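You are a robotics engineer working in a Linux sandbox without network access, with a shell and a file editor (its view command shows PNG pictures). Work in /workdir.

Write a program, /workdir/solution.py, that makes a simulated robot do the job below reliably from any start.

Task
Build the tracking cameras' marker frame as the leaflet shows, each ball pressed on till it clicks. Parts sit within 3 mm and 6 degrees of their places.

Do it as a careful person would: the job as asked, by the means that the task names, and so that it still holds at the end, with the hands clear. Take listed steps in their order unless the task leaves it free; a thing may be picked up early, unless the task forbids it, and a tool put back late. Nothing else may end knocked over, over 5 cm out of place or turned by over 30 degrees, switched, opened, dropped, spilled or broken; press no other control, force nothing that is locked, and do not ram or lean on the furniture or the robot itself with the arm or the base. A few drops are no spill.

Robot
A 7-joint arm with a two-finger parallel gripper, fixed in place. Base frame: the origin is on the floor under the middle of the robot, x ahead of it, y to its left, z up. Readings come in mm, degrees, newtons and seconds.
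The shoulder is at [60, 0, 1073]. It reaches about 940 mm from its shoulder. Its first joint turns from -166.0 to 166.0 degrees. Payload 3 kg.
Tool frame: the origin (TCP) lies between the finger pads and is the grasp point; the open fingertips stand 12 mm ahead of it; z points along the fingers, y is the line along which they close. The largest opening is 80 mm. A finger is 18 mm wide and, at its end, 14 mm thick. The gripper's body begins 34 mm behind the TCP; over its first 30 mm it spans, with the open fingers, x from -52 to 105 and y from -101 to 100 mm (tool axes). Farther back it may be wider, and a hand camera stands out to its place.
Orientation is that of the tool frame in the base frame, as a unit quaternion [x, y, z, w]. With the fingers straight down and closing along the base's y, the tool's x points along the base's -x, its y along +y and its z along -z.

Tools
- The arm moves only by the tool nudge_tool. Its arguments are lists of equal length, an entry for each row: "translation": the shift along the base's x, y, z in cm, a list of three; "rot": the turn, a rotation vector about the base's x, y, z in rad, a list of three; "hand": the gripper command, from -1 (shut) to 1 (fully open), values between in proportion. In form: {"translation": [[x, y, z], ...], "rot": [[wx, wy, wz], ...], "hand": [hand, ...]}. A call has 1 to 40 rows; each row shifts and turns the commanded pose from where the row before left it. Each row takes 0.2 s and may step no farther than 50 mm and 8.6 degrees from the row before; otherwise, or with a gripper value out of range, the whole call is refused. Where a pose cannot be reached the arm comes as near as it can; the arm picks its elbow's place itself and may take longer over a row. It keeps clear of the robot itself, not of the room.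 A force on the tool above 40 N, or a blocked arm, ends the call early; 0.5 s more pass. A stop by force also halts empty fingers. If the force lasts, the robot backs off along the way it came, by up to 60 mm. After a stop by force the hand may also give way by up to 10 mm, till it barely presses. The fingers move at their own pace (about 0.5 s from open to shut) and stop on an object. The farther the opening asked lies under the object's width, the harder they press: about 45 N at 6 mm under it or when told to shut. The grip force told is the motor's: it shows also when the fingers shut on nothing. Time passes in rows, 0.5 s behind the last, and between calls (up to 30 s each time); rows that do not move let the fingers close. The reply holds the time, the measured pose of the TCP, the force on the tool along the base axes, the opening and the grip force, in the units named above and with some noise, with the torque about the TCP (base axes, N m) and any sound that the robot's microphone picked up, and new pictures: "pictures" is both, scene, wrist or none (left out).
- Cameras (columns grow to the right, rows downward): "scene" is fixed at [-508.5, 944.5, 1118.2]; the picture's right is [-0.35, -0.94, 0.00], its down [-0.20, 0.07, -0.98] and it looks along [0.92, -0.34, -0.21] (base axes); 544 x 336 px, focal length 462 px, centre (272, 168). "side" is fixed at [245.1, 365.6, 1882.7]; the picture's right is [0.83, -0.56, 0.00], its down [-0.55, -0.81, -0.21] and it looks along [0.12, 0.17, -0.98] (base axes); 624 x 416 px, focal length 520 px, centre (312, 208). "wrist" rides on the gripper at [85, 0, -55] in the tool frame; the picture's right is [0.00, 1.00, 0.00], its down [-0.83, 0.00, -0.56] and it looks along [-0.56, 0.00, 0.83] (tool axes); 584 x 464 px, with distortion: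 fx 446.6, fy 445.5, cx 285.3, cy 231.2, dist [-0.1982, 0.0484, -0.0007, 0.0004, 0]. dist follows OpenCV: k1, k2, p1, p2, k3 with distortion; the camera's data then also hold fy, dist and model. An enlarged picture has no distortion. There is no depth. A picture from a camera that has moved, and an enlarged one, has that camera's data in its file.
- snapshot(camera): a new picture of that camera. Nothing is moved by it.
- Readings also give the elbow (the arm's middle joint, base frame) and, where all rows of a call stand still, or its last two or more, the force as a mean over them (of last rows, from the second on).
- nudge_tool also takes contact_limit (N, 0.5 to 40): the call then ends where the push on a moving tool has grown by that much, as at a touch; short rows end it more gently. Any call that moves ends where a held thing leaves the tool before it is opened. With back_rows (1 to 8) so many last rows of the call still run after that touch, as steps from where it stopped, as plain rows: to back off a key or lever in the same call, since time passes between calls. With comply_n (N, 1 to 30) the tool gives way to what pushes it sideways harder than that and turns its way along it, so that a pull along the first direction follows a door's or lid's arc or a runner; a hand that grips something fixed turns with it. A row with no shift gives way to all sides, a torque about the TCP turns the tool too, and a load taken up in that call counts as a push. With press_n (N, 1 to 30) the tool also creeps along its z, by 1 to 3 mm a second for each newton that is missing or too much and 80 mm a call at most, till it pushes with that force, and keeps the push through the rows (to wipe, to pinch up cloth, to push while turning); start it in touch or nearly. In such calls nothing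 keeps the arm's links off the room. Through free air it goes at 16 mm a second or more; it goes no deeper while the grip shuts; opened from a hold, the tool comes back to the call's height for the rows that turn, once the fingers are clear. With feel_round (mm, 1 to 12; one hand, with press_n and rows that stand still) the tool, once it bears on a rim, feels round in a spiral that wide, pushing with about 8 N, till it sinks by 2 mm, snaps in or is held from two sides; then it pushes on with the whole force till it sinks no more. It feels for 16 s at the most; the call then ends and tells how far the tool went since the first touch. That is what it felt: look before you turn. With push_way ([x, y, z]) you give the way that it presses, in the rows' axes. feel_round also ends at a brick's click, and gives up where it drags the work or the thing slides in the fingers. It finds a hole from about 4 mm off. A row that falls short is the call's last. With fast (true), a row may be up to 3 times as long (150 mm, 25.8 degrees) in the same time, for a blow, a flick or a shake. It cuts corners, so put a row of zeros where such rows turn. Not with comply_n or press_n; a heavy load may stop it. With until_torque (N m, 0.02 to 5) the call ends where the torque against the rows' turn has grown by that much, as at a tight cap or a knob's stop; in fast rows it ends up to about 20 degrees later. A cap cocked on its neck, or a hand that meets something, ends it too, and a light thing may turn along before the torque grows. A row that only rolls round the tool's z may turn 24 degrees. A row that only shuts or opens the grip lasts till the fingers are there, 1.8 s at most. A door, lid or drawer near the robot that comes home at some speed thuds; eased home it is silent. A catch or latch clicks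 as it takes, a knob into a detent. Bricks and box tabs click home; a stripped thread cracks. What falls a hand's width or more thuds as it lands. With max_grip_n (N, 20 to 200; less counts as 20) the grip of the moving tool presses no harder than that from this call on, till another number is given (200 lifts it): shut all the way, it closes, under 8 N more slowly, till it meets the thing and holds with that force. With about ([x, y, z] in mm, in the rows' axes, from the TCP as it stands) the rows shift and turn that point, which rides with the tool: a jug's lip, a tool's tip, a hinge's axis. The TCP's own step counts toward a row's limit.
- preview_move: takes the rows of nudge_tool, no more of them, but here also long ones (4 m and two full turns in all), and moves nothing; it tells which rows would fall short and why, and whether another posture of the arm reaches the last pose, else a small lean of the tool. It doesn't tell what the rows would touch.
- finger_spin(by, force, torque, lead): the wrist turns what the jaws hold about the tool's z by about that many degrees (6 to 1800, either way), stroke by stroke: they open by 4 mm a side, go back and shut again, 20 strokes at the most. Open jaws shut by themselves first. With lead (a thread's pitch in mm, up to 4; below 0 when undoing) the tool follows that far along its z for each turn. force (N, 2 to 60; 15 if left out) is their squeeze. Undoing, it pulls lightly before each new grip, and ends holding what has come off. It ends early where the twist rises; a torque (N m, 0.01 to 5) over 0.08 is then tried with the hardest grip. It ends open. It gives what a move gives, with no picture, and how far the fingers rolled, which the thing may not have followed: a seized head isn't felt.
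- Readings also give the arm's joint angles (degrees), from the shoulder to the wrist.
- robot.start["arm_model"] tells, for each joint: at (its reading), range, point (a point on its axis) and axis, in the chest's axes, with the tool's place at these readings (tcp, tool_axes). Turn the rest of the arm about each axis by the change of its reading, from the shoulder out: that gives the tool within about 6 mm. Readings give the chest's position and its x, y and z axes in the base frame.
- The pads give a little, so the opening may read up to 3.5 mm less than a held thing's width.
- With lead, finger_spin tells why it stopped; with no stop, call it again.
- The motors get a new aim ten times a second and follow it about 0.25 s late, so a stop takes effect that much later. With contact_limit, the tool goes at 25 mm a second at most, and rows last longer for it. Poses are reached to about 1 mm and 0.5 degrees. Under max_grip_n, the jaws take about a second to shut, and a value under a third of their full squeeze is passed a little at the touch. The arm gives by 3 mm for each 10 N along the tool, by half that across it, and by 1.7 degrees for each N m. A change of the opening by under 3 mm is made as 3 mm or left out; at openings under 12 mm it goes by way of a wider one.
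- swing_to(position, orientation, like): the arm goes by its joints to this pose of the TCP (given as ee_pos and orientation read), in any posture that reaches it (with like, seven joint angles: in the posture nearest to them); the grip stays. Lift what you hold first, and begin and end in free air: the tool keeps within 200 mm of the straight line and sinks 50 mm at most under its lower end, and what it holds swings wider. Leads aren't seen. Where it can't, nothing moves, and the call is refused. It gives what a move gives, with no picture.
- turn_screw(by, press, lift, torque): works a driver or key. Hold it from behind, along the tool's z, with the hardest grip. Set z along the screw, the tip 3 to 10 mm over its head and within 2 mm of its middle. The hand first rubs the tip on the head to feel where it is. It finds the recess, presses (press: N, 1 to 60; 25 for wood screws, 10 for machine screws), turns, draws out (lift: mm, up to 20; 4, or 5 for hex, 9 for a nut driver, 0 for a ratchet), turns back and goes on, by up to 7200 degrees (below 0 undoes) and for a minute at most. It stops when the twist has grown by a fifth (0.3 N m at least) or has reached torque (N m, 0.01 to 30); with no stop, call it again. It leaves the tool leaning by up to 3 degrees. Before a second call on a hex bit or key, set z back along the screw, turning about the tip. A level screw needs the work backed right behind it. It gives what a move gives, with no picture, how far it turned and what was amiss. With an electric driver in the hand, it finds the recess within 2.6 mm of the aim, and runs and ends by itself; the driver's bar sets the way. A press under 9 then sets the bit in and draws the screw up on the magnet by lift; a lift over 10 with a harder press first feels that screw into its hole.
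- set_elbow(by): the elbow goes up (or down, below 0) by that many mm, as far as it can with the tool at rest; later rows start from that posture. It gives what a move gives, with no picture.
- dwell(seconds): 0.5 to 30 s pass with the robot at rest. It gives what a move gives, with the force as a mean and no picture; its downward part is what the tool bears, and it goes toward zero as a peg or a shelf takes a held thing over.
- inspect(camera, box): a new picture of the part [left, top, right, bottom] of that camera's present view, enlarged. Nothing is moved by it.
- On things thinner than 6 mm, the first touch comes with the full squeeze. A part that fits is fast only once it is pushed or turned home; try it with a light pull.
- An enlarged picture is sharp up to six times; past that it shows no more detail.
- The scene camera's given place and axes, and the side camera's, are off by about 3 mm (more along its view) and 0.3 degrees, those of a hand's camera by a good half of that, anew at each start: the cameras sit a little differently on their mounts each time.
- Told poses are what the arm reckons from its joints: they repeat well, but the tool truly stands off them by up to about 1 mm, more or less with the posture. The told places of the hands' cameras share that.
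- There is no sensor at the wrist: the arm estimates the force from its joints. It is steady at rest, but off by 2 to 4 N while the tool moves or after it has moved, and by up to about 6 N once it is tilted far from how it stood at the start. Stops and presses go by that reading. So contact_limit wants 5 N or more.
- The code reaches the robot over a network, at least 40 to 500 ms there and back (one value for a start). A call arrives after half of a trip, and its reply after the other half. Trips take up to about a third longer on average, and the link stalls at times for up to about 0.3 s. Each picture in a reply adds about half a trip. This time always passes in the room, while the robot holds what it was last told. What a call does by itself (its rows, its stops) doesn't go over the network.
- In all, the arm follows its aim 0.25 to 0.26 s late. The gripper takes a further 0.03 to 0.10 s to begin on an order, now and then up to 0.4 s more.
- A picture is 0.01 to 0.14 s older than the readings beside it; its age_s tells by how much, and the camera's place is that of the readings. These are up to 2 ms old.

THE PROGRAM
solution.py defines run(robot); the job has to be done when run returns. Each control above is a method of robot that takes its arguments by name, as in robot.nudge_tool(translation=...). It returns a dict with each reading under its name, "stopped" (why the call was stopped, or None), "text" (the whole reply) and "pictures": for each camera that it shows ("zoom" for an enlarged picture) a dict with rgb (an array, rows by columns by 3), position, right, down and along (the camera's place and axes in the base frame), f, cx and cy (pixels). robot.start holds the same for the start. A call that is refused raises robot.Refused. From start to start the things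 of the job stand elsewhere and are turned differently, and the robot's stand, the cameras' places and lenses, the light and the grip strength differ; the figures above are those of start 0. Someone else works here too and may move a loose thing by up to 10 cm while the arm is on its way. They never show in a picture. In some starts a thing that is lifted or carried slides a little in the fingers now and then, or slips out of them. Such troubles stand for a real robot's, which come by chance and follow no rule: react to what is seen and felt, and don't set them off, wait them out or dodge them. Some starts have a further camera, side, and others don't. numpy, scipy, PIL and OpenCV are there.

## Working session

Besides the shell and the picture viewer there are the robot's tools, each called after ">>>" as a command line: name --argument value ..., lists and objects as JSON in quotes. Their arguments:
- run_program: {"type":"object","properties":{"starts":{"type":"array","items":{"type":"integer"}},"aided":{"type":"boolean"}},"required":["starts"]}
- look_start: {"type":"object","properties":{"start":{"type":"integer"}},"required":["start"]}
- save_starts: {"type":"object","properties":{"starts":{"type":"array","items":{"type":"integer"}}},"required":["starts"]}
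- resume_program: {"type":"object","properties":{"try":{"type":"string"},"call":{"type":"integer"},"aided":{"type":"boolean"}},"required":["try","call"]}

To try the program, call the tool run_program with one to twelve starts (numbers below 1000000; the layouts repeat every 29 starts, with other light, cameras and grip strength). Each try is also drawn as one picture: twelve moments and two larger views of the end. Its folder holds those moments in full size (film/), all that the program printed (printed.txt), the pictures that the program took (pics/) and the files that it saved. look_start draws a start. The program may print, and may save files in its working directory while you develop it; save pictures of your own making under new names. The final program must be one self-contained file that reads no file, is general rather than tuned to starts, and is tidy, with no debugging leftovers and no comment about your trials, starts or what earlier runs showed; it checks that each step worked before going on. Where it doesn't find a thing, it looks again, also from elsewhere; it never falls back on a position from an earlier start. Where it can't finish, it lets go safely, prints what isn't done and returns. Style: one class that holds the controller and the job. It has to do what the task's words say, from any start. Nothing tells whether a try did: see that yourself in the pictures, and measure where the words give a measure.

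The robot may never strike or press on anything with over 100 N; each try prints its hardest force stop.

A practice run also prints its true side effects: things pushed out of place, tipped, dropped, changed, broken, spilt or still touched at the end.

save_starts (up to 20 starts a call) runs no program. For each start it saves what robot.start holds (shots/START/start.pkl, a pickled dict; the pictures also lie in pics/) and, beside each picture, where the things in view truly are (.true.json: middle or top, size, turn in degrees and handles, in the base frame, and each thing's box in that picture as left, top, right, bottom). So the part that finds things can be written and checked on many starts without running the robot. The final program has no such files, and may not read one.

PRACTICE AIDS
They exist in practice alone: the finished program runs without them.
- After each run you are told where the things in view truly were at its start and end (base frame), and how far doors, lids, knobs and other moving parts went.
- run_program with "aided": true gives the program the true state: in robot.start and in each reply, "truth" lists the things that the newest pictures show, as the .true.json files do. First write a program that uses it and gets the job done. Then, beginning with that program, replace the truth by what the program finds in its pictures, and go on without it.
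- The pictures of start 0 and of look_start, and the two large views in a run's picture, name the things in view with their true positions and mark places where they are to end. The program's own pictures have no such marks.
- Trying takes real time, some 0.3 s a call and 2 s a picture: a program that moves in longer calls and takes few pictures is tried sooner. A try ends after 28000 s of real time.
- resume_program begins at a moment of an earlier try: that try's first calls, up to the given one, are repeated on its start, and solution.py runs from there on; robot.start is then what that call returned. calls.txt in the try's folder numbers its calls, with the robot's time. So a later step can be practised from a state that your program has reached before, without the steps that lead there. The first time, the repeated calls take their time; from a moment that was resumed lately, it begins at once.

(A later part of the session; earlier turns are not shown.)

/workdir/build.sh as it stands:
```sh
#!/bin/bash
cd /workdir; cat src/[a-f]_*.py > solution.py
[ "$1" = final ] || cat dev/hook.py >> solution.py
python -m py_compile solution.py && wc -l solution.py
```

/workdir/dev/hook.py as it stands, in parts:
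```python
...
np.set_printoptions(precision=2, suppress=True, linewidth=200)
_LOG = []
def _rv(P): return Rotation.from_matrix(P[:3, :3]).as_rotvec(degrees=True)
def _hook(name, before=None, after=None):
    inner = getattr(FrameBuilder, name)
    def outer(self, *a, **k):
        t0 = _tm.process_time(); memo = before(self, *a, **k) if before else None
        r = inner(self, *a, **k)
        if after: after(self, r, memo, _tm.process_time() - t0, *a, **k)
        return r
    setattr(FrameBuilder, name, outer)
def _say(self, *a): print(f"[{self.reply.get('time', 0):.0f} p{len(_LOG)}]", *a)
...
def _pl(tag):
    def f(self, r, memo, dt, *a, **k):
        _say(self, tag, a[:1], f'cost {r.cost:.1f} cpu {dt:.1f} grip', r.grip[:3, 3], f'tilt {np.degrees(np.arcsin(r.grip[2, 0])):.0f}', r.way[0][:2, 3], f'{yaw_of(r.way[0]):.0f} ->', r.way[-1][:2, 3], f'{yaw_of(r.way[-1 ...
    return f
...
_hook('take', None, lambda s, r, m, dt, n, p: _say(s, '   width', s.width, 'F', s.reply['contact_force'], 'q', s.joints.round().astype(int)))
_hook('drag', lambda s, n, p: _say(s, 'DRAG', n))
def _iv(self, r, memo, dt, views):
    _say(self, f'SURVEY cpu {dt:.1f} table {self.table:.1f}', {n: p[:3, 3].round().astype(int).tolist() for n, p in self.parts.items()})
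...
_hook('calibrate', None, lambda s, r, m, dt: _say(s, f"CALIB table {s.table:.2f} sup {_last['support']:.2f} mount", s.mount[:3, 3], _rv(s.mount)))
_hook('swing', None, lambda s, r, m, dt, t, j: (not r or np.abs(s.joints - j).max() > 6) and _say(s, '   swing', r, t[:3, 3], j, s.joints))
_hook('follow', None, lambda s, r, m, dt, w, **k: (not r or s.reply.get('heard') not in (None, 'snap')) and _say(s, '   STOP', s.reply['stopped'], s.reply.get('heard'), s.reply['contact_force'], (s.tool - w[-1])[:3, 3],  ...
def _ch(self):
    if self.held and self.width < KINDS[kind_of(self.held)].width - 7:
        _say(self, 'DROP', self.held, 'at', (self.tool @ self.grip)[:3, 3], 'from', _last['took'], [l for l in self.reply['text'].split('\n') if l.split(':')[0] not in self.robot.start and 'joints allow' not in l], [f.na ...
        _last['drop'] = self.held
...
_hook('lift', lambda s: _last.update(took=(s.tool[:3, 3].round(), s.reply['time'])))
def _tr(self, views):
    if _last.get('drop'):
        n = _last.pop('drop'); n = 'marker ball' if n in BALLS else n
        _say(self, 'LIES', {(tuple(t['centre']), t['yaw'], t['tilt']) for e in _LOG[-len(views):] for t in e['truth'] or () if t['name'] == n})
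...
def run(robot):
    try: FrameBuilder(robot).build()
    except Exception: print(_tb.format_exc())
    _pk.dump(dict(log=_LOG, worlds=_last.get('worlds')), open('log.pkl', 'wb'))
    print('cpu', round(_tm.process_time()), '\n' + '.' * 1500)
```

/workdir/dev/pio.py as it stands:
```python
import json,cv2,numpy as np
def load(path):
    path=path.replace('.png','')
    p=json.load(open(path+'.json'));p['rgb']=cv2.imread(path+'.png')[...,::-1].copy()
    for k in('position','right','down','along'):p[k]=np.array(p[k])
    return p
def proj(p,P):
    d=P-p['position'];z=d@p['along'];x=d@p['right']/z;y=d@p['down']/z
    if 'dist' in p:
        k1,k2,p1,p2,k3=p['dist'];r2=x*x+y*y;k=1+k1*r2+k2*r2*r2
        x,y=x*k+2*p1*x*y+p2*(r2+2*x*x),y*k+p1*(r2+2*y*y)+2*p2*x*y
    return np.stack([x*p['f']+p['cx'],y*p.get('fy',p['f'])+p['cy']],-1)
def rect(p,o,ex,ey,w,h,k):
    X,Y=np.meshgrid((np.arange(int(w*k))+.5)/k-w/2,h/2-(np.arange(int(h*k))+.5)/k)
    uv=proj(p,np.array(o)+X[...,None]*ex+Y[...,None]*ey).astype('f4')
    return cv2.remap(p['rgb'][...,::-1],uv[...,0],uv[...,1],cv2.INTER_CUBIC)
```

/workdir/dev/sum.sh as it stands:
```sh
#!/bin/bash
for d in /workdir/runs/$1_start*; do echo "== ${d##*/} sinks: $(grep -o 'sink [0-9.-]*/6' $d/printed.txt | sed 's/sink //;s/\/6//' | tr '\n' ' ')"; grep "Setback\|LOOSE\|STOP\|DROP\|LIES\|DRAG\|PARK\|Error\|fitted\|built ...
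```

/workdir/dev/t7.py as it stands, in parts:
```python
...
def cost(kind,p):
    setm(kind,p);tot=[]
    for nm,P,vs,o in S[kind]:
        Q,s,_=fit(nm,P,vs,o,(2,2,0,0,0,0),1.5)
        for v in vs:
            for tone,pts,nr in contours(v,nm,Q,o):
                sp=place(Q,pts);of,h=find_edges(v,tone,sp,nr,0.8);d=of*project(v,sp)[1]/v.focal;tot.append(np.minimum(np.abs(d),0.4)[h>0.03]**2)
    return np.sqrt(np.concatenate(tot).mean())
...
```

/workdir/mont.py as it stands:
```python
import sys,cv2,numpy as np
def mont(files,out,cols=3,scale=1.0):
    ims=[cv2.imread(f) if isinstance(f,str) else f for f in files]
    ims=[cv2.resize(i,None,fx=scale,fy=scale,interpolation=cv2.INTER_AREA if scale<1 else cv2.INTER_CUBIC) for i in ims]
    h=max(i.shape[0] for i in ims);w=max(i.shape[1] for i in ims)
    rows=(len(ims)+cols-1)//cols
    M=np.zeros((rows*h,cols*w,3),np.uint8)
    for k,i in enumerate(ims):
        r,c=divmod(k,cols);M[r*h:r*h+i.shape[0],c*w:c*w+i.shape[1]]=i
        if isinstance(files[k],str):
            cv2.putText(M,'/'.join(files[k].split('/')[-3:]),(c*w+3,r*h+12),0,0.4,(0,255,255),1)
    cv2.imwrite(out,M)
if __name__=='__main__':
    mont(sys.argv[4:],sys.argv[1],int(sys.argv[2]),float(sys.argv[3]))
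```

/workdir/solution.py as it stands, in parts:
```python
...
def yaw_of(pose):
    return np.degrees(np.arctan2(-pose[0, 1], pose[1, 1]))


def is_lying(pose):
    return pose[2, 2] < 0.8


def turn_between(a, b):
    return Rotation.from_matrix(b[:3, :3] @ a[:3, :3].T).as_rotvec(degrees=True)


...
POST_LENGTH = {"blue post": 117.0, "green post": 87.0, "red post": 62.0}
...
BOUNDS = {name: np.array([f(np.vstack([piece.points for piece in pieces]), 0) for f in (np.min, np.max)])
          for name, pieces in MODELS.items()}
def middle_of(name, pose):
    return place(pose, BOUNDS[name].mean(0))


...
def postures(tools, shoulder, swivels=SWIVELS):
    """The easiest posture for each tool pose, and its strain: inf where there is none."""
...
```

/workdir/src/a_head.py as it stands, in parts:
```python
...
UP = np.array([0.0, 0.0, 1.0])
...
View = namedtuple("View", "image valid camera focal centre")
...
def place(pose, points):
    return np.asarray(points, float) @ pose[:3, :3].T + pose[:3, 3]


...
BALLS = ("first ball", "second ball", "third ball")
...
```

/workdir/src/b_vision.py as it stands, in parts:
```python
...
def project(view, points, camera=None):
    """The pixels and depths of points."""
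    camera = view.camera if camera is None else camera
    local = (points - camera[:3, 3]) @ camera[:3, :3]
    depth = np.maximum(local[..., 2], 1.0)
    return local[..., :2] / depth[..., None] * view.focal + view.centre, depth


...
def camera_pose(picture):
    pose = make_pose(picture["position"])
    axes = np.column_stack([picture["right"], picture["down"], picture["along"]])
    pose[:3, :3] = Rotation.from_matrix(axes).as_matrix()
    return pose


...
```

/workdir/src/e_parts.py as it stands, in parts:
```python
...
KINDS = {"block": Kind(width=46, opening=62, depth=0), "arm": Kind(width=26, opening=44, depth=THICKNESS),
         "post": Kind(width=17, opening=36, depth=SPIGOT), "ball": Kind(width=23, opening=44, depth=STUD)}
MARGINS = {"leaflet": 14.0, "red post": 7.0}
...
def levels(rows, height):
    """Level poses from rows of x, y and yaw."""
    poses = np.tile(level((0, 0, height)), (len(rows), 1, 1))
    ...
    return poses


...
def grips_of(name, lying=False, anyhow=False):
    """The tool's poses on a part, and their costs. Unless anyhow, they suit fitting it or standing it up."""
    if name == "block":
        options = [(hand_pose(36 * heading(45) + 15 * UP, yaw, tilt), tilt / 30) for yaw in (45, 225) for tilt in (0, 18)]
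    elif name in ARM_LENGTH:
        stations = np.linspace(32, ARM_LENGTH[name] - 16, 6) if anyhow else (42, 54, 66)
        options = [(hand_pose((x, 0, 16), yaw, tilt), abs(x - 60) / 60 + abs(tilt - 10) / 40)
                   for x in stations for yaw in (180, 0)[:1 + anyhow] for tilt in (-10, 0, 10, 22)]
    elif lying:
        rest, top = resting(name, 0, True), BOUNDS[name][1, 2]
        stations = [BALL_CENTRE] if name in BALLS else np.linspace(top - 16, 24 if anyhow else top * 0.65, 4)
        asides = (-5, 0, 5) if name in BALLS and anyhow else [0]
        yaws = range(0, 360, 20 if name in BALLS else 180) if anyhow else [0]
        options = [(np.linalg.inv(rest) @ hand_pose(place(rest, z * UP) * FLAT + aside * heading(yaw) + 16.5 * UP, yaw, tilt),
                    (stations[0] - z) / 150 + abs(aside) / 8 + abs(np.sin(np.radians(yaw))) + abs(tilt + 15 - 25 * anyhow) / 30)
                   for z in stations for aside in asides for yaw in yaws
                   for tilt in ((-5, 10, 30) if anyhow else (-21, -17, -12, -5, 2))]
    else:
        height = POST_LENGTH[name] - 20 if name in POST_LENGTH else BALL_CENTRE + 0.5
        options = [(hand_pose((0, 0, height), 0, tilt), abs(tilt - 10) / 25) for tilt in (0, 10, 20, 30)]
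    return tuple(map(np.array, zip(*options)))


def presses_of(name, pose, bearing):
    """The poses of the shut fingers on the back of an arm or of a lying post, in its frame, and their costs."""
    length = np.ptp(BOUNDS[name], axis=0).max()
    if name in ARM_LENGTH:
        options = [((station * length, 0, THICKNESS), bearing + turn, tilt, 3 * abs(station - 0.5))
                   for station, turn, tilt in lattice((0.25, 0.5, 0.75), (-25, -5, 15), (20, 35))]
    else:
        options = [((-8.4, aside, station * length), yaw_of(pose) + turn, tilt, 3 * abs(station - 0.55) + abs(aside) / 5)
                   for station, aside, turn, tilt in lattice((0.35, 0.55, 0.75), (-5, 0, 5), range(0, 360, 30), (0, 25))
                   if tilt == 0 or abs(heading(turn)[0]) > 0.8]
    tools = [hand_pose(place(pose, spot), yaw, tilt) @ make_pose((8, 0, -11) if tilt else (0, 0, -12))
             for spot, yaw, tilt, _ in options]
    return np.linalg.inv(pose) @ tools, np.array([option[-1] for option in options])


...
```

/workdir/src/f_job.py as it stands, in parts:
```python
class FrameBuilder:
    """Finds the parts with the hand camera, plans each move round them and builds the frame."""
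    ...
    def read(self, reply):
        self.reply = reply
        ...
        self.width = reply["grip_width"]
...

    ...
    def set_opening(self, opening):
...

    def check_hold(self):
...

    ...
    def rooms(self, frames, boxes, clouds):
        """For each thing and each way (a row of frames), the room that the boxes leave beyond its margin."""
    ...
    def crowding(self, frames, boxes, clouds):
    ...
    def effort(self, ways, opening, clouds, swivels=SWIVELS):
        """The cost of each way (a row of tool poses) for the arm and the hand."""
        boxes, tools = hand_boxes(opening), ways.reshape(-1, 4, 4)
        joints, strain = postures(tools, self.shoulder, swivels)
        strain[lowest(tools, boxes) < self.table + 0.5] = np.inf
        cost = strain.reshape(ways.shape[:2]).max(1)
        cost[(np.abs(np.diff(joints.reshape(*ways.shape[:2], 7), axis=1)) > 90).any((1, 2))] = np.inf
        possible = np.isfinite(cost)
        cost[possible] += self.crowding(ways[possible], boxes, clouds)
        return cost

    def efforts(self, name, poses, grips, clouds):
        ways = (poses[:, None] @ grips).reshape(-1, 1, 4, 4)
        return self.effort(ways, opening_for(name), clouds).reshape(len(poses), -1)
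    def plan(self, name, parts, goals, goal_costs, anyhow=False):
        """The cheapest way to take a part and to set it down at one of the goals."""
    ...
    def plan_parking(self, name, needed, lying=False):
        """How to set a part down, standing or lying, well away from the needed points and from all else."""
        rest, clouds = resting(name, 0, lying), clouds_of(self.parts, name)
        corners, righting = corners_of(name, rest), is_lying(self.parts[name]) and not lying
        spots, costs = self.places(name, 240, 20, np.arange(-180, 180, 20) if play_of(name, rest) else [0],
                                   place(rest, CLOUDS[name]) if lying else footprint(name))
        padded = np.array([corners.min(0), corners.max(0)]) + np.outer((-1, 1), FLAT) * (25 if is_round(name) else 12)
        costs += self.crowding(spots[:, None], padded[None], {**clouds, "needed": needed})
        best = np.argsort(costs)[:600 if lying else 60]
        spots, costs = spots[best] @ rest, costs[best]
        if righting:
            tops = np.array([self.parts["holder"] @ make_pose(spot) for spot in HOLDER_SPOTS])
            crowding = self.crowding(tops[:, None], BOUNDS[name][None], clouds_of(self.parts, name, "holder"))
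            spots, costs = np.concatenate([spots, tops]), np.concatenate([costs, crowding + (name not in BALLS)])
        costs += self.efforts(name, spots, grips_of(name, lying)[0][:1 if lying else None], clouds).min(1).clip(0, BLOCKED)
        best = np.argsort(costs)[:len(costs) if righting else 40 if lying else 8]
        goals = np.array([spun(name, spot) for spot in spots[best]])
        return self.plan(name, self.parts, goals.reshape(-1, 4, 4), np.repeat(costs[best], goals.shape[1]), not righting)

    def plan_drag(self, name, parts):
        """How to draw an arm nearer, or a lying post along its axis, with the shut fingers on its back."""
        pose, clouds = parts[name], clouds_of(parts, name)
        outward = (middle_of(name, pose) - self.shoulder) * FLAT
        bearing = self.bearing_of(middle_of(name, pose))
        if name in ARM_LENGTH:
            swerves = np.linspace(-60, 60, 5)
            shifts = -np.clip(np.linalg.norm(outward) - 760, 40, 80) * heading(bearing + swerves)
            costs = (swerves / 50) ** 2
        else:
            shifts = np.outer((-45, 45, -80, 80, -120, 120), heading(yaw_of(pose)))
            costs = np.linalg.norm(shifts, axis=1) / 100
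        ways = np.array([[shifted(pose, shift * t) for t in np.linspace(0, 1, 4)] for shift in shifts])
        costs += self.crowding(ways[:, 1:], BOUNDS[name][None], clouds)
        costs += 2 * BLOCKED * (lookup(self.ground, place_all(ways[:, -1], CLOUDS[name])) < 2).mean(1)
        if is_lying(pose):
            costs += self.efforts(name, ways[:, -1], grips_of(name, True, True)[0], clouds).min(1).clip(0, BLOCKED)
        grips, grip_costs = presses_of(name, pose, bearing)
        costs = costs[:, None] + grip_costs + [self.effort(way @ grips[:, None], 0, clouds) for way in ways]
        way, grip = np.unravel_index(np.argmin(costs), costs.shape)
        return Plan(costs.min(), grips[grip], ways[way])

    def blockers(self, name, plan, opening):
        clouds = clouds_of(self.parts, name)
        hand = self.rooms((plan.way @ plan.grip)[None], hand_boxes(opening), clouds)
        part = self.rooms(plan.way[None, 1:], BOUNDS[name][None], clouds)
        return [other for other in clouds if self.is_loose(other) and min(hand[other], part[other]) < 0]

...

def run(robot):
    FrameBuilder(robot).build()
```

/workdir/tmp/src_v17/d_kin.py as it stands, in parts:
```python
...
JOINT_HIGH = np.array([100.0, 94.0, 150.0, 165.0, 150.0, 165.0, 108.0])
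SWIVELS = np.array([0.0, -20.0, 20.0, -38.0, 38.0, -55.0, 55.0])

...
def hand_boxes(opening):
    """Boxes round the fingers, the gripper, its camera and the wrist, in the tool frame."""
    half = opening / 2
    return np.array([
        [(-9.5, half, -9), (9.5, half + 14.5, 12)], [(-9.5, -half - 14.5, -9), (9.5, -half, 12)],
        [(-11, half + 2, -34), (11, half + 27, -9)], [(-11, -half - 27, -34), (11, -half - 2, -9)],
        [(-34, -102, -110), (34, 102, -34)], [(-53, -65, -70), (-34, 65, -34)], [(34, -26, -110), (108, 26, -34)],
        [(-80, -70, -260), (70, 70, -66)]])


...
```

View /workdir/tmp/a.png

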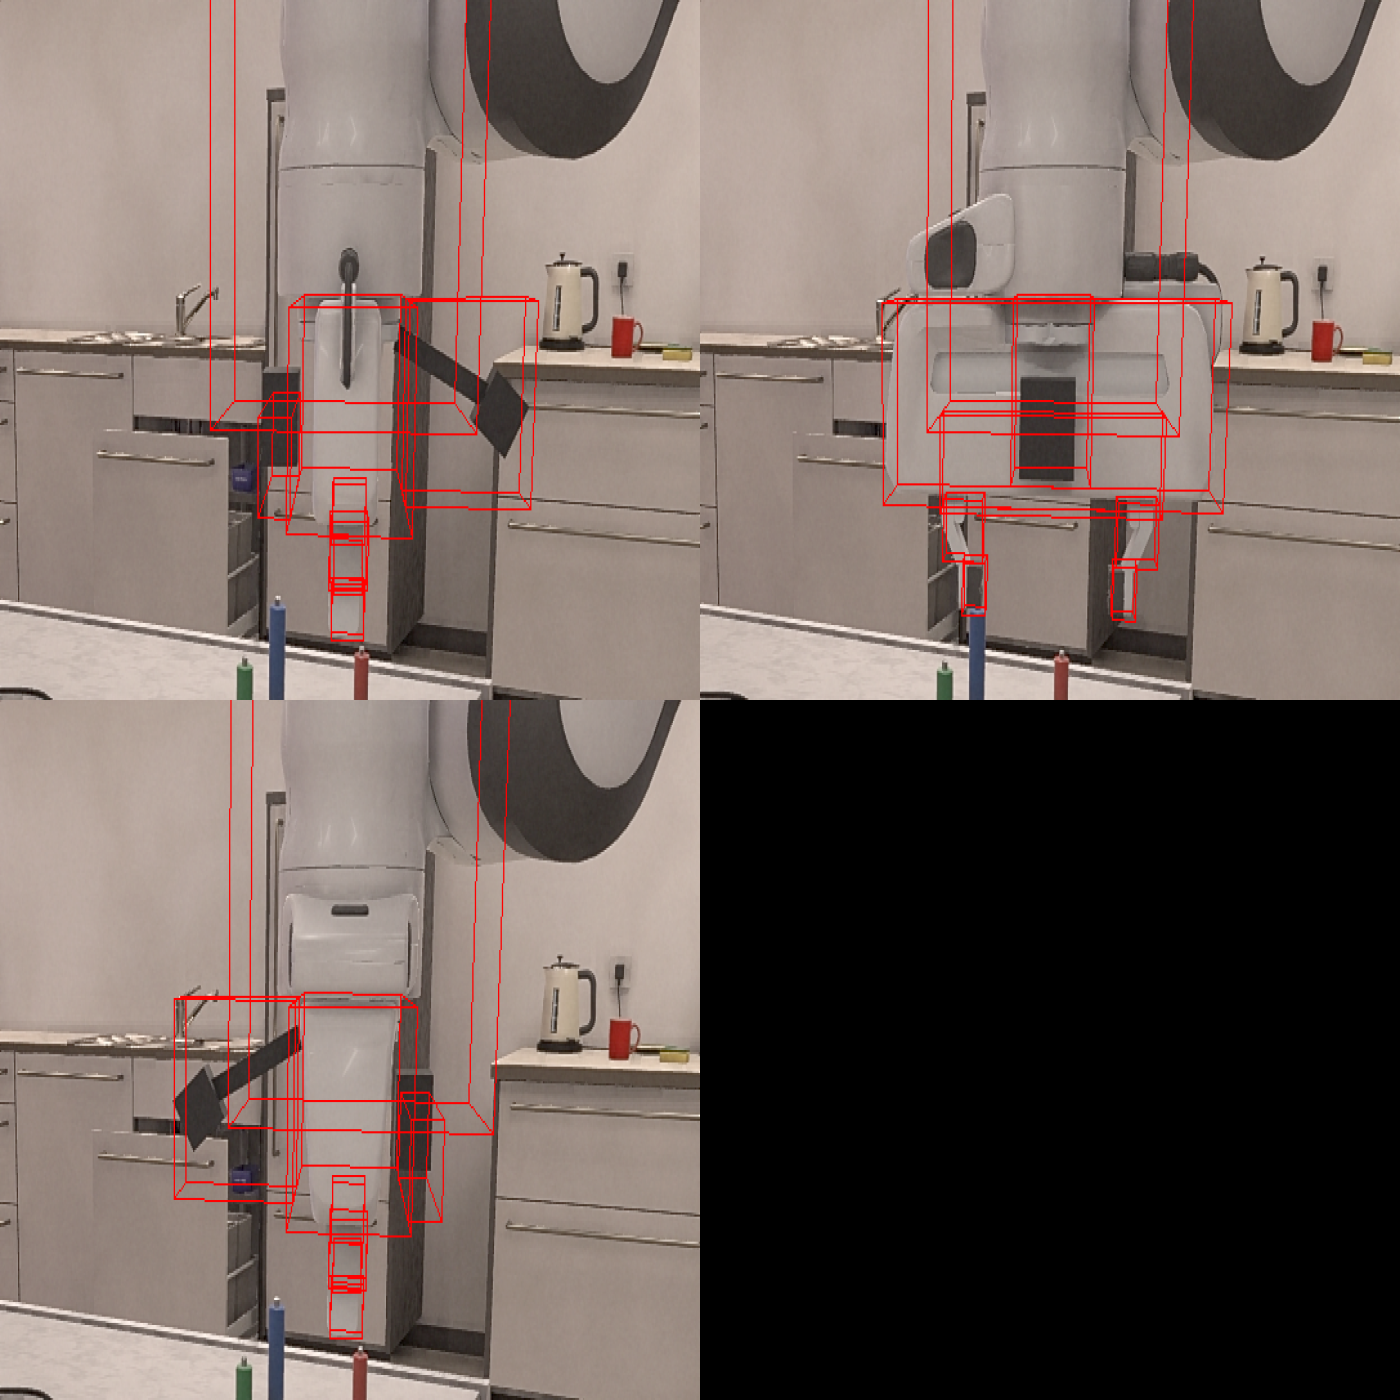

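```bash
cd /workdir/dev && cat > t13.py <<'E'
from off import *
ims=[];K=2.6
for k,(tool,z,w,q) in enumerate(pickle.load(open(sorted(glob.glob('/workdir/runs/019*/hand.pkl'))[-1],'rb'))):
    im=z['rgb'][...,::-1].copy();im=(255*(im/255.)**0.8).astype('u1');v=View(None,None,camera_pose(z),z['f'],np.array([z['cx'],z['cy']]))
    U,Z=np.meshgrid(np.arange(-125,125,1/K),np.arange(-200,25,1/K));P=np.dstack([U*(k!=1),U*(k==1),Z])
    print(place(np.linalg.inv(tool),v.camera[:3,3]))
    o=cv2.remap(im,*project(v,place(tool,P))[0].astype('f4').transpose(2,0,1),cv2.INTER_CUBIC)
    g=o.copy()
    for u in range(-120,125,20): cv2.line(g,(int((u+125)*K),0),(int((u+125)*K),999),(0,0,255));cv2.putText(o,str(u),(int((u+125)*K)-10,12),0,.35,(255,0,0))
    for u in range(-180,25,20): cv2.line(g,(0,int((u+200)*K)),(999,int((u+200)*K)),(0,0,255));cv2.putText(o,str(u),(0,int((u+200)*K)),0,.35,(255,0,0))
    ims.append(cv2.addWeighted(o,.75,g,.25,0))
cv2.imwrite('/workdir/tmp/a.png',np.hstack(ims))
E
python t13.py
```

```text
[  -1.4   725.66 -126.97]
[-726.52   -1.05 -125.54]
[   2.41 -725.72 -127.05]
```

View /workdir/tmp/a.png

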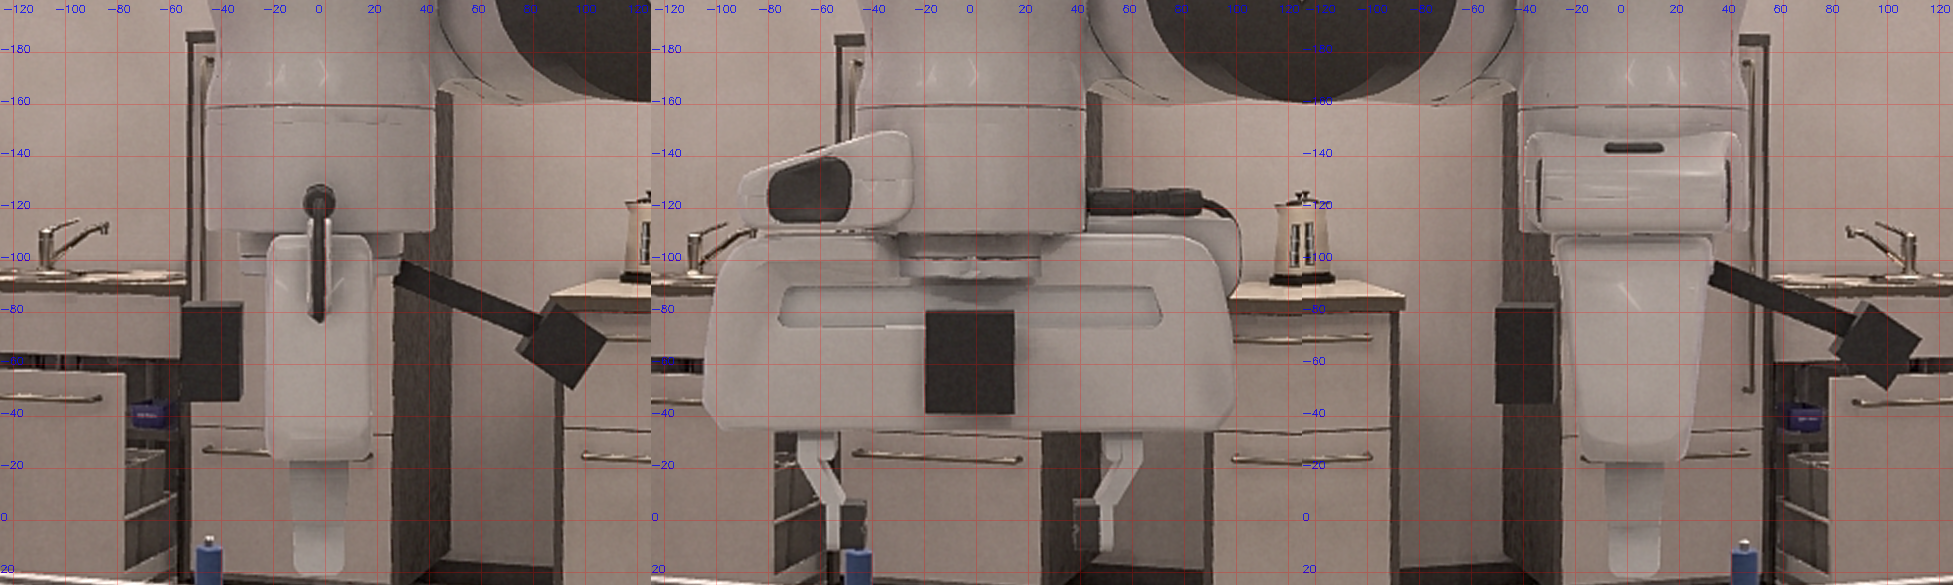

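```bash
cd /workdir/dev && python - <<'E'
from off import *
out=set()
for f in sorted(glob.glob('/workdir/shots/*/start.pkl')):
    class R: start=pickle.load(open(f,'rb'))
    b=FrameBuilder(R);out.add((*b.lens[:3,3].round().tolist(),*b.lens[:3,2].round(2).tolist()))
print(out)
E
```

```text
{(85.0, 1.0, -56.0, -0.56, 0.0, 0.83), (86.0, -0.0, -55.0, -0.56, -0.0, 0.83), (86.0, 0.0, -56.0, -0.56, 0.0, 0.83), (85.0, 0.0, -56.0, -0.56, 0.0, 0.83)}
```

```bash
cd /workdir && python - <<'E'
def sub(f,a,b,n=1):
    s=open(f).read(); assert s.count(a)==1,(f,a,s.count(a)); open(f,'w').write(s.replace(a,b))
D,E_,F='src/d_kin.py','src/e_parts.py','src/f_job.py'
sub(D,'''        [(-34, -102, -110), (34, 102, -34)], [(-53, -65, -70), (-34, 65, -34)], [(34, -26, -110), (108, 26, -34)],
        [(-80, -70, -260), (70, 70, -66)]])
''','''        [(-24, -102, -65), (24, 102, -34)], [(-31, -102, -110), (31, 102, -65)], [(-53, -19, -85), (-24, 19, -44)],
        [(74, -26, -86), (111, 26, -50)], [(31, -15, -100), (80, 15, -70)], [(-48, -93, -260), (48, 85, -110)]])
''')
sub(D,"SWIVELS = ","WRIST_LINK = np.array([[(40.0, -95.0, -265.0), (142.0, 95.0, -158.0)]])\nSWIVELS = ")
sub(F,'''        cost[possible] += self.crowding(ways[possible], boxes, clouds)
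''','''        cost[possible] += self.crowding(ways[possible], boxes, clouds)
        wrists = (tools @ levels(-joints[:, 4:] * UP, 0)).reshape(ways.shape)
        possible = np.isfinite(cost)
        cost[possible] += self.crowding(wrists[possible], WRIST_LINK, clouds)
''')
sub(E_,'''yaws = range(0, 360, 20 if name in BALLS else 180)''','''yaws = range(0, 360, 10 if name in BALLS else 180)''')
sub(E_,"((-5, 10, 30) if anyhow else (-21, -17, -12, -5, 2))","((-22, -5, 10, 27, 42) if anyhow else (-27, -21, -14, -6, 2))")
sub(E_,"abs(tilt + 15 - 25 * anyhow) / 30","abs(tilt + 21 - 31 * anyhow) / 30")
sub(E_,"+ 16.5 * UP","+ 17 * UP")
sub(E_,"width=17, opening=36","width=17, opening=32");sub(E_,"width=23, opening=44","width=23, opening=40")
sub(E_,"(0, 25))\n","(0, 18, 38))\n")
sub(F,"grips_of(name, lying)[0][:1 if lying else None]","grips_of(name, lying)[0][:2 if lying else None]")
E
cd dev; time python t12.py ball post
```

```text
ball {'take': 95, 'no': 5}
post {'take': 74, 'no': 13, 'drag': 13}
real	1m35.377s
user	1m32.380s
sys	0m3.143s
```

View /workdir/tmp/post.png

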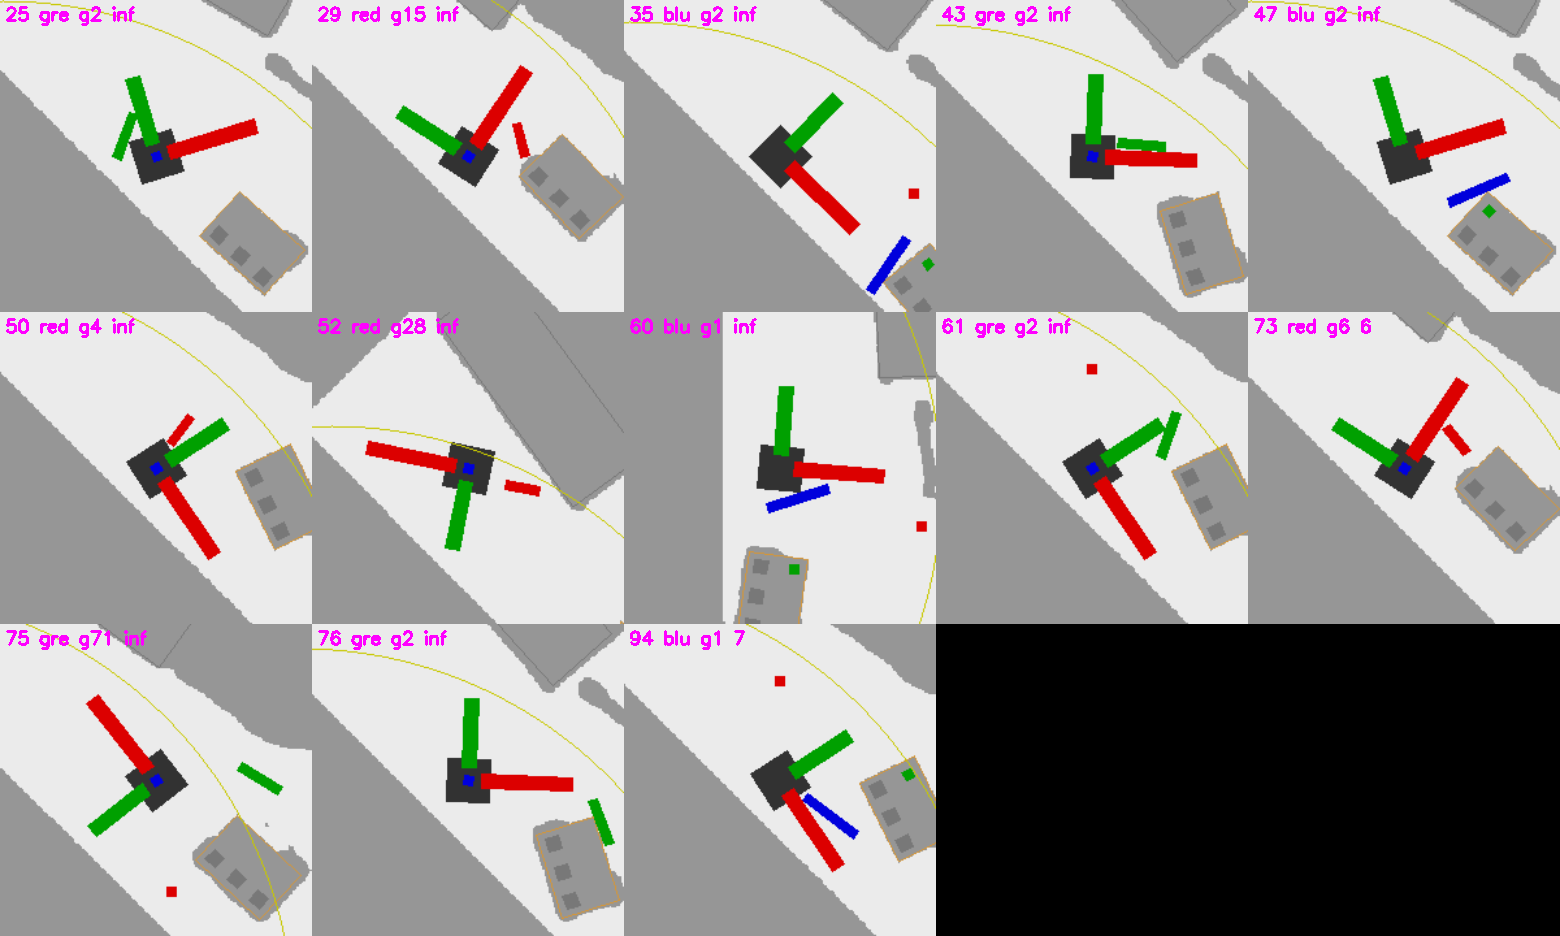

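```bash
cd /workdir && python - <<'E'
def sub(f,a,b,n=1):
    s=open(f).read(); assert s.count(a)==1,(f,a,s.count(a)); open(f,'w').write(s.replace(a,b))
def cut(f,a,b,new):
    s=open(f).read(); i=s.index(a); j=s.index(b,i); open(f,'w').write(s[:i]+new+s[j:])
F,H='src/f_job.py','dev/hook.py'
sub(F,'''        costs += self.crowding(ways[:, 1:], BOUNDS[name][None], clouds)
        costs += 2''','''        costs += self.crowding(ways[:, 1:], BOUNDS[name][None] + [[4], [-4]], clouds)
        costs += 2''')
sub(F,"part = self.rooms(plan.way[None, 1:], BOUNDS[name][None], clouds)","part = self.rooms(plan.way[None, -1:], BOUNDS[name][None], clouds)") if 0 else None
cut(H,"_hook('swing'","_hook('follow'",'''_hook('swing', None, lambda s, r, m, dt, t, j: (not r or np.abs(s.joints - j).max() > 15) and _say(s, '   swing', r, t[:3, 3], j.round(), s.joints.round()))
def _fc(self, r, memo, dt, corners, step):
    z = [(c @ self.grip)[2, 3] - self.table for c in corners] if self.held else [0]
    _say(self, '   rows', r, len(corners), f'z {np.median(z):.0f}/{max(z):.0f}', 'dq', (self.joints - postures(corners[-1], self.shoulder)[0][0]).round())
_hook('follow_corners', None, _fc)
def _tru(name): return sorted({(tuple(t['centre']), t['yaw'], t.get('tilt')) for t in _last['truth'] or () if t['name'] == ('marker ball' if name in BALLS else name)})
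def _ex(self, r, memo, dt, name):
    p = self.parts[name]; _LOG[-1]['notes'].append(('examine', name, p, 3))
    _say(self, 'EXAM', name, middle_of(name, p), f'yaw {yaw_of(p):.0f} tilt {np.degrees(np.arccos(min(p[2, 2], 1))):.0f} cpu {dt:.0f} TRUE', min(_tru(name) or [((0, 0, 0),)], key=lambda t: np.linalg.norm(t[0] - p[:3, 3])))
_hook('examine', None, _ex)
_rng = np.random.default_rng()
_follow = FrameBuilder.follow
def _follow2(self, way, **k):
    names = [f.name for f in _tb.extract_stack()]
    if self.held in FORCE and 'carry' in names and 'insert' in names and len(way) > 8:
        FORCE.discard(self.held); n = int(_rng.uniform(0.15, 0.95) * len(way)); way = way[:n + 2]
        legs = list(zip([self.aim, *way], way))
        self.read(self.robot.nudge_tool(translation=[((b - a)[:3, 3] / 10).tolist() for a, b in legs], rot=[np.radians(turn_between(a, b)).tolist() for a, b in legs], hand=[-1] * (len(legs) - 3) + [0.1] * 3, pictures='none'))
        self.opening = 50; self.set_opening(0.0); self.aim = self.tool; _say(self, 'FORCED'); self.check_hold()
    return _follow(self, way, **k)
FrameBuilder.follow = _follow2
''')
sub(H,"'from', _last['took'], ","'from', _last.get('took'), ")
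cut(H,"def _tr(","def run(","")
sub(H,"print('cpu', round(_tm.process_time()), '\\n' + '.' * 1500)","print('cpu', round(_tm.process_time()))")
sub(H,"_LOG = []\n","_LOG = []\nFORCE = set()\n")
sub(H,"_say(self, tag, a[:1], f'cost","_say(self, tag, a[:1], a[2:], f'cost")
sub(H,"_hook('drag', lambda s, n, p: _say(s, 'DRAG', n))","_hook('drag', lambda s, n, p: _say(s, 'DRAG', n))\n_hook('set_down', None, lambda s, r, m, dt, spot: _say(s, 'SET', spot[:3, 3], is_lying(spot)))")
open('dev/sum.sh','w').write('''#!/bin/bash
for d in /workdir/runs/$1_start*; do echo "== ${d##*/} sinks: $(grep -o 'sink [0-9.-]*/6' $d/printed.txt | sed 's/sink //;s/\\/6//' | tr '\\n' ' ')"; grep "Setback\\|LOOSE\\|STOP\\|DROP\\|EXAM\\|DRAG\\|SET\\|Error\\|fitted\\|built" $d/printed.txt | cut -c1-${2:-170} | head -${3:-30}; done
''')
open('build.sh','w').write('''#!/bin/bash
cd /workdir; cat src/[a-f]_*.py > solution.py
[ "$1" = final ] || cat dev/hook.py >> solution.py
[ "$1" = drop ] && echo "FORCE = {${2:-*POST_LENGTH, BALLS[0]}}" >> solution.py
python -m py_compile solution.py && wc -l solution.py
''')
E
./build.sh drop; tail -2 solution.py
```

```text
1688 solution.py
    print('cpu', round(_tm.process_time()))
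FORCE = {*POST_LENGTH, BALLS[0]}
```

>>> run_program --starts '[2,23]' --aided true

```text
start 2: the program ran to its end; ended at 1084 s after 701 calls; force stops 0; side effects: none; picture: runs/020_start2/film.png
truly, at the start (base frame, mm): corner block middle [555.0, 484.0, 784.0], turned -168.0 degrees; red arm middle [171.0, 705.0, 784.0], turned 128.0 degrees; green arm middle [353.0, 488.0, 784.0], turned -67.0 degrees; green post middle [578.0, 305.0, 823.0], turned -46.0 degrees; blue post middle [616.0, 266.0, 838.0], turned -46.0 degrees; red post middle [713.0, 454.0, 805.0], turned -137.0 degrees; marker ball middle [612.0, 185.0, 811.0], turned -46.0 degrees; marker ball middle [573.0, 224.0, 811.0], turned -46.0 degrees; marker ball middle [535.0, 264.0, 811.0], turned -46.0 degrees; marker holder middle [595.0, 245.0, 788.0], turned -46.0 degrees
truly, at the end (base frame, mm): corner block middle [536.0, 467.0, 784.0], turned 138.0 degrees; red arm middle [457.0, 539.0, 784.0], turned 137.0 degrees; green arm middle [477.0, 402.0, 784.0], turned -132.0 degrees; green post middle [653.0, 574.0, 783.0], turned -102.0 degrees; blue post middle [535.0, 466.0, 836.0], turned -118.0 degrees; red post middle [713.0, 454.0, 805.0], turned -137.0 degrees; marker ball middle [612.0, 185.0, 811.0], turned -46.0 degrees; marker ball middle [573.0, 224.0, 811.0], turned -46.0 degrees; marker ball middle [535.0, 264.0, 811.0], turned -46.0 degrees; charging plug middle [559.0, 683.0, 778.0], turned 141.0 degrees; black charging lead middle [793.0, 710.0, 777.0]; marker holder middle [595.0, 245.0, 788.0], turned -46.0 degrees
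: [704, 564, 784], 'red post': [711, 455, 775], 'first ball': [573, 224, 797], 'second ball': [534, 263, 797], 'third ball': [610, 185, 797]}
Setback: the green post cannot be made out.
[927 p138] SURVEY cpu 9.3 table 774.6 {'leaflet': [242, 825, 775], 'holder': [594, 245, 774], 'block': [534, 466, 775], 'red arm': [516, 482, 775], 'green arm': [518, 448, 775], 'blue post': [534, 466, 779], 'green post': [704, 563, 784], 'red post': [714, 454, 775], 'first ball': [573, 224, 797], 'second ball': [533, 264, 797], 'third ball': [612, 184, 797]}
Setback: the green post cannot be made out.
[963 p147] SURVEY cpu 9.2 table 774.6 {'leaflet': [241, 826, 775], 'holder': [596, 244, 774], 'block': [534, 466, 775], 'red arm': [516, 482, 775], 'green arm': [518, 448, 775], 'blue post': [534, 466, 779], 'green post': [706, 565, 779], 'red post': [714, 453, 775], 'first ball': [573, 224, 797], 'second ball': [533, 264, 797], 'third ball': [610, 185, 797]}
[981 p147]    rows True 19 z 0/0 dq [-17.   4.  26.  -2. -24.  10.   8.]
[981 p147]    swing True [626.74 573.19 887.9 ] [  48.   51.   -0.   76.  -41.   38. -102.] [ 31.  54.  26.  74. -65.  48. -95.]
Setback: the green post cannot be made out.
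[1000 p156] SURVEY cpu 9.2 table 774.6 {'leaflet': [241, 826, 775], 'holder': [594, 245, 774], 'block': [535, 466, 775], 'red arm': [517, 482, 775], 'green arm': [518, 448, 775], 'blue post': [535, 466, 779], 'green post': [705, 564, 783], 'red post': [712, 456, 775], 'first ball': [573, 224, 797], 'second ball': [534, 264, 797], 'third ball': [611, 184, 797]}
Setback: the green post cannot be made out.
[1033 p165] SURVEY cpu 9.4 table 774.6 {'leaflet': [239, 823, 775], 'holder': [594, 245, 774], 'block': [534, 466, 775], 'red arm': [516, 482, 775], 'green arm': [518, 448, 775], 'blue post': [534, 466, 779], 'green post': [704, 565, 782], 'red post': [714, 454, 775], 'first ball': [573, 224, 797], 'second ball': [533, 263, 797], 'third ball': [610, 184, 797]}
Setback: the green post cannot be made out.
[1066 p174] SURVEY cpu 9.6 table 774.6 {'leaflet': [242, 827, 775], 'holder': [593, 245, 774], 'block': [535, 466, 775], 'red arm': [517, 482, 775], 'green arm': [518, 448, 775], 'blue post': [535, 466, 779], 'green post': [704, 564, 783], 'red post': [713, 455, 775], 'first ball': [573, 224, 797], 'second ball': [534, 264, 797], 'third ball': [610, 185, 797]}
Setback: the green post cannot be made out.
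Not fitted: green post, red post, first ball, second ball, third ball.
cpu 183

start 23: the program ran to its end; ended at 465 s after 328 calls; force stops 0; side effects: none; picture: runs/020_start23/film.png
truly, at the start (base frame, mm): corner block middle [606.0, 431.0, 784.0], turned 98.0 degrees; red arm middle [251.0, 639.0, 784.0], turned 112.0 degrees; green arm middle [324.0, 700.0, 784.0], turned -29.0 degrees; green post middle [755.0, 351.0, 823.0], turned -43.0 degrees; blue post middle [795.0, 314.0, 838.0], turned -43.0 degrees; red post middle [635.0, 247.0, 805.0], turned 73.0 degrees; marker ball middle [794.0, 232.0, 811.0], turned -43.0 degrees; marker ball middle [754.0, 270.0, 811.0], turned -43.0 degrees; marker ball middle [714.0, 308.0, 811.0], turned -43.0 degrees
truly, at the end (base frame, mm): corner block middle [606.0, 450.0, 784.0], turned 126.0 degrees; red arm middle [543.0, 536.0, 784.0], turned 126.0 degrees; green arm middle [535.0, 399.0, 784.0], turned -144.0 degrees; green post middle [755.0, 351.0, 823.0], turned -43.0 degrees; blue post middle [1045.0, 272.0, 782.0], turned 168.0 degrees; red post middle [635.0, 247.0, 805.0], turned 73.0 degrees; marker ball middle [794.0, 232.0, 811.0], turned -43.0 degrees; marker ball middle [754.0, 270.0, 811.0], turned -43.0 degrees; marker ball middle [714.0, 308.0, 811.0], turned -43.0 degrees
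 table 775.5 {'leaflet': [442, 784, 775], 'holder': [774, 293, 775], 'block': [605, 450, 775], 'red arm': [591, 470, 775], 'green arm': [586, 436, 775], 'blue post': [1058, 329, 782], 'green post': [757, 358, 775], 'red post': [636, 247, 775], 'first ball': [754, 271, 797], 'second ball': [715, 308, 797], 'third ball': [794, 233, 797]}
Setback: the blue post cannot be made out.
[377 p95] SURVEY cpu 7.2 table 775.5 {'leaflet': [443, 784, 775], 'holder': [775, 293, 775], 'block': [605, 451, 775], 'red arm': [591, 470, 775], 'green arm': [586, 436, 775], 'blue post': [1056, 329, 784], 'green post': [759, 356, 775], 'red post': [635, 248, 775], 'first ball': [754, 270, 797], 'second ball': [715, 308, 797], 'third ball': [794, 233, 797]}
Setback: the blue post cannot be made out.
[399 p103] SURVEY cpu 7.4 table 775.5 {'leaflet': [441, 784, 775], 'holder': [774, 292, 775], 'block': [605, 451, 775], 'red arm': [591, 470, 775], 'green arm': [586, 436, 775], 'blue post': [1056, 329, 784], 'green post': [757, 356, 775], 'red post': [636, 247, 775], 'first ball': [754, 270, 797], 'second ball': [715, 307, 797], 'third ball': [794, 232, 797]}
Setback: the blue post cannot be made out.
[420 p111] SURVEY cpu 5.7 table 775.5 {'leaflet': [442, 783, 775], 'holder': [775, 293, 775], 'block': [605, 451, 775], 'red arm': [591, 471, 775], 'green arm': [585, 437, 775], 'blue post': [1056, 329, 784], 'green post': [757, 356, 775], 'red post': [636, 247, 775], 'first ball': [754, 271, 797], 'second ball': [715, 308, 797], 'third ball': [794, 233, 797]}
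Setback: the blue post cannot be made out.
[442 p119] SURVEY cpu 7.7 table 775.5 {'leaflet': [444, 785, 775], 'holder': [775, 293, 775], 'block': [605, 451, 775], 'red arm': [591, 470, 775], 'green arm': [586, 436, 775], 'blue post': [1055, 329, 785], 'green post': [758, 355, 775], 'red post': [636, 247, 775], 'first ball': [755, 270, 797], 'second ball': [715, 307, 797], 'third ball': [795, 232, 797]}
Setback: the blue post cannot be made out.
[465 p127] SURVEY cpu 7.9 table 775.5 {'leaflet': [442, 787, 775], 'holder': [775, 293, 775], 'block': [605, 451, 775], 'red arm': [591, 471, 775], 'green arm': [586, 437, 775], 'blue post': [1056, 329, 784], 'green post': [758, 356, 775], 'red post': [635, 248, 775], 'first ball': [754, 270, 797], 'second ball': [714, 307, 797], 'third ball': [794, 233, 797]}
Setback: the blue post cannot be made out.
Not fitted: blue post, green post, red post, first ball, second ball, third ball.
cpu 111
```

```bash
cd /workdir; dev/sum.sh 020
```

```text
== 020_start2 sinks: 6.7 6.4 5.1 5.6 4.7 5.1 5.4 5.1 6.0 5.7 5.2 4.7 5.7 5.5 5.2 7.2 
[161 p30] DROP red arm at [293.63 554.55 810.21] from (array([188., 684., 792.]), 155.5) ['stopped in row 11: the held thing left the tool; the commanded pose is now the 
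Setback: the red arm has left the fingers.
[218 p41] EXAM red arm [221.21 636.51 784.78] yaw 131 tilt 0 cpu 5 TRUE ((221.0, 637.0, 784.0), 131.0, 0)
[291 p48]    STOP stopped in row 9: the force on the tool changed by as much as was asked; the commanded pose now lies on the row's line, as far along as the tool got Non
Setback: the fingers did not get down to the green arm.
[416 p64] DROP blue post at [567.16 451.91 811.82] from (array([616., 266., 873.]), 407.1) ['mean force: [0.45, 0.68, 0.92]'] ['follow_corners', '<genexpr>', '_follow2']
Setback: the blue post has left the fingers.
[459 p75] EXAM blue post [600.43 431.97 833.34] yaw -0 tilt 0 cpu 8 TRUE ((601.0, 432.0, 832.0), -34.0, 0)
Setback: the blue post does not go into the block.
[701 p93]    grip blue post d [-4.1   0.08  0.02] [0.06 2.77 0.  ] sup 0.82 tcp [-0.77  0.17 96.9 ] LOOSE
[711 p93] SET [653.19 367.78 774.63] False
[749 p104] EXAM blue post [651.38 368.64 832.94] yaw -0 tilt 0 cpu 9 TRUE ((652.0, 369.0, 832.0), 104.0, 0)
[838 p112] DROP green post at [553.35 318.36 813.1 ] from (array([580., 306., 843.]), 831.5) ['mean force: [1.48, -0.2, -0.35]'] ['follow_corners', '<genexpr>', '_follow2
Setback: the green post has left the fingers.
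Setback: the green post cannot be made out.
Setback: the green post cannot be made out.
Setback: the green post cannot be made out.
Setback: the green post cannot be made out.
Setback: the green post cannot be made out.
Setback: the green post cannot be made out.
Setback: the green post cannot be made out.
Not fitted: green post, red post, first ball, second ball, third ball.
== 020_start23 sinks: 6.8 7.3 
[226 p39] DROP blue post at [771.74 426.33 803.63] from (array([795., 313., 874.]), 216.4) ['mean force: [0.44, -1.36, -2.45]'] ['follow_corners', '<genexpr>', '_follow2'
Setback: the blue post has left the fingers.
Setback: the blue post cannot be made out.
Setback: the blue post cannot be made out.
Setback: the blue post cannot be made out.
Setback: the blue post cannot be made out.
Setback: the blue post cannot be made out.
Setback: the blue post cannot be made out.
Setback: the blue post cannot be made out.
Setback: the blue post cannot be made out.
Setback: the blue post cannot be made out.
Setback: the blue post cannot be made out.
Setback: the blue post cannot be made out.
Not fitted: blue post, green post, red post, first ball, second ball, third ball.
```

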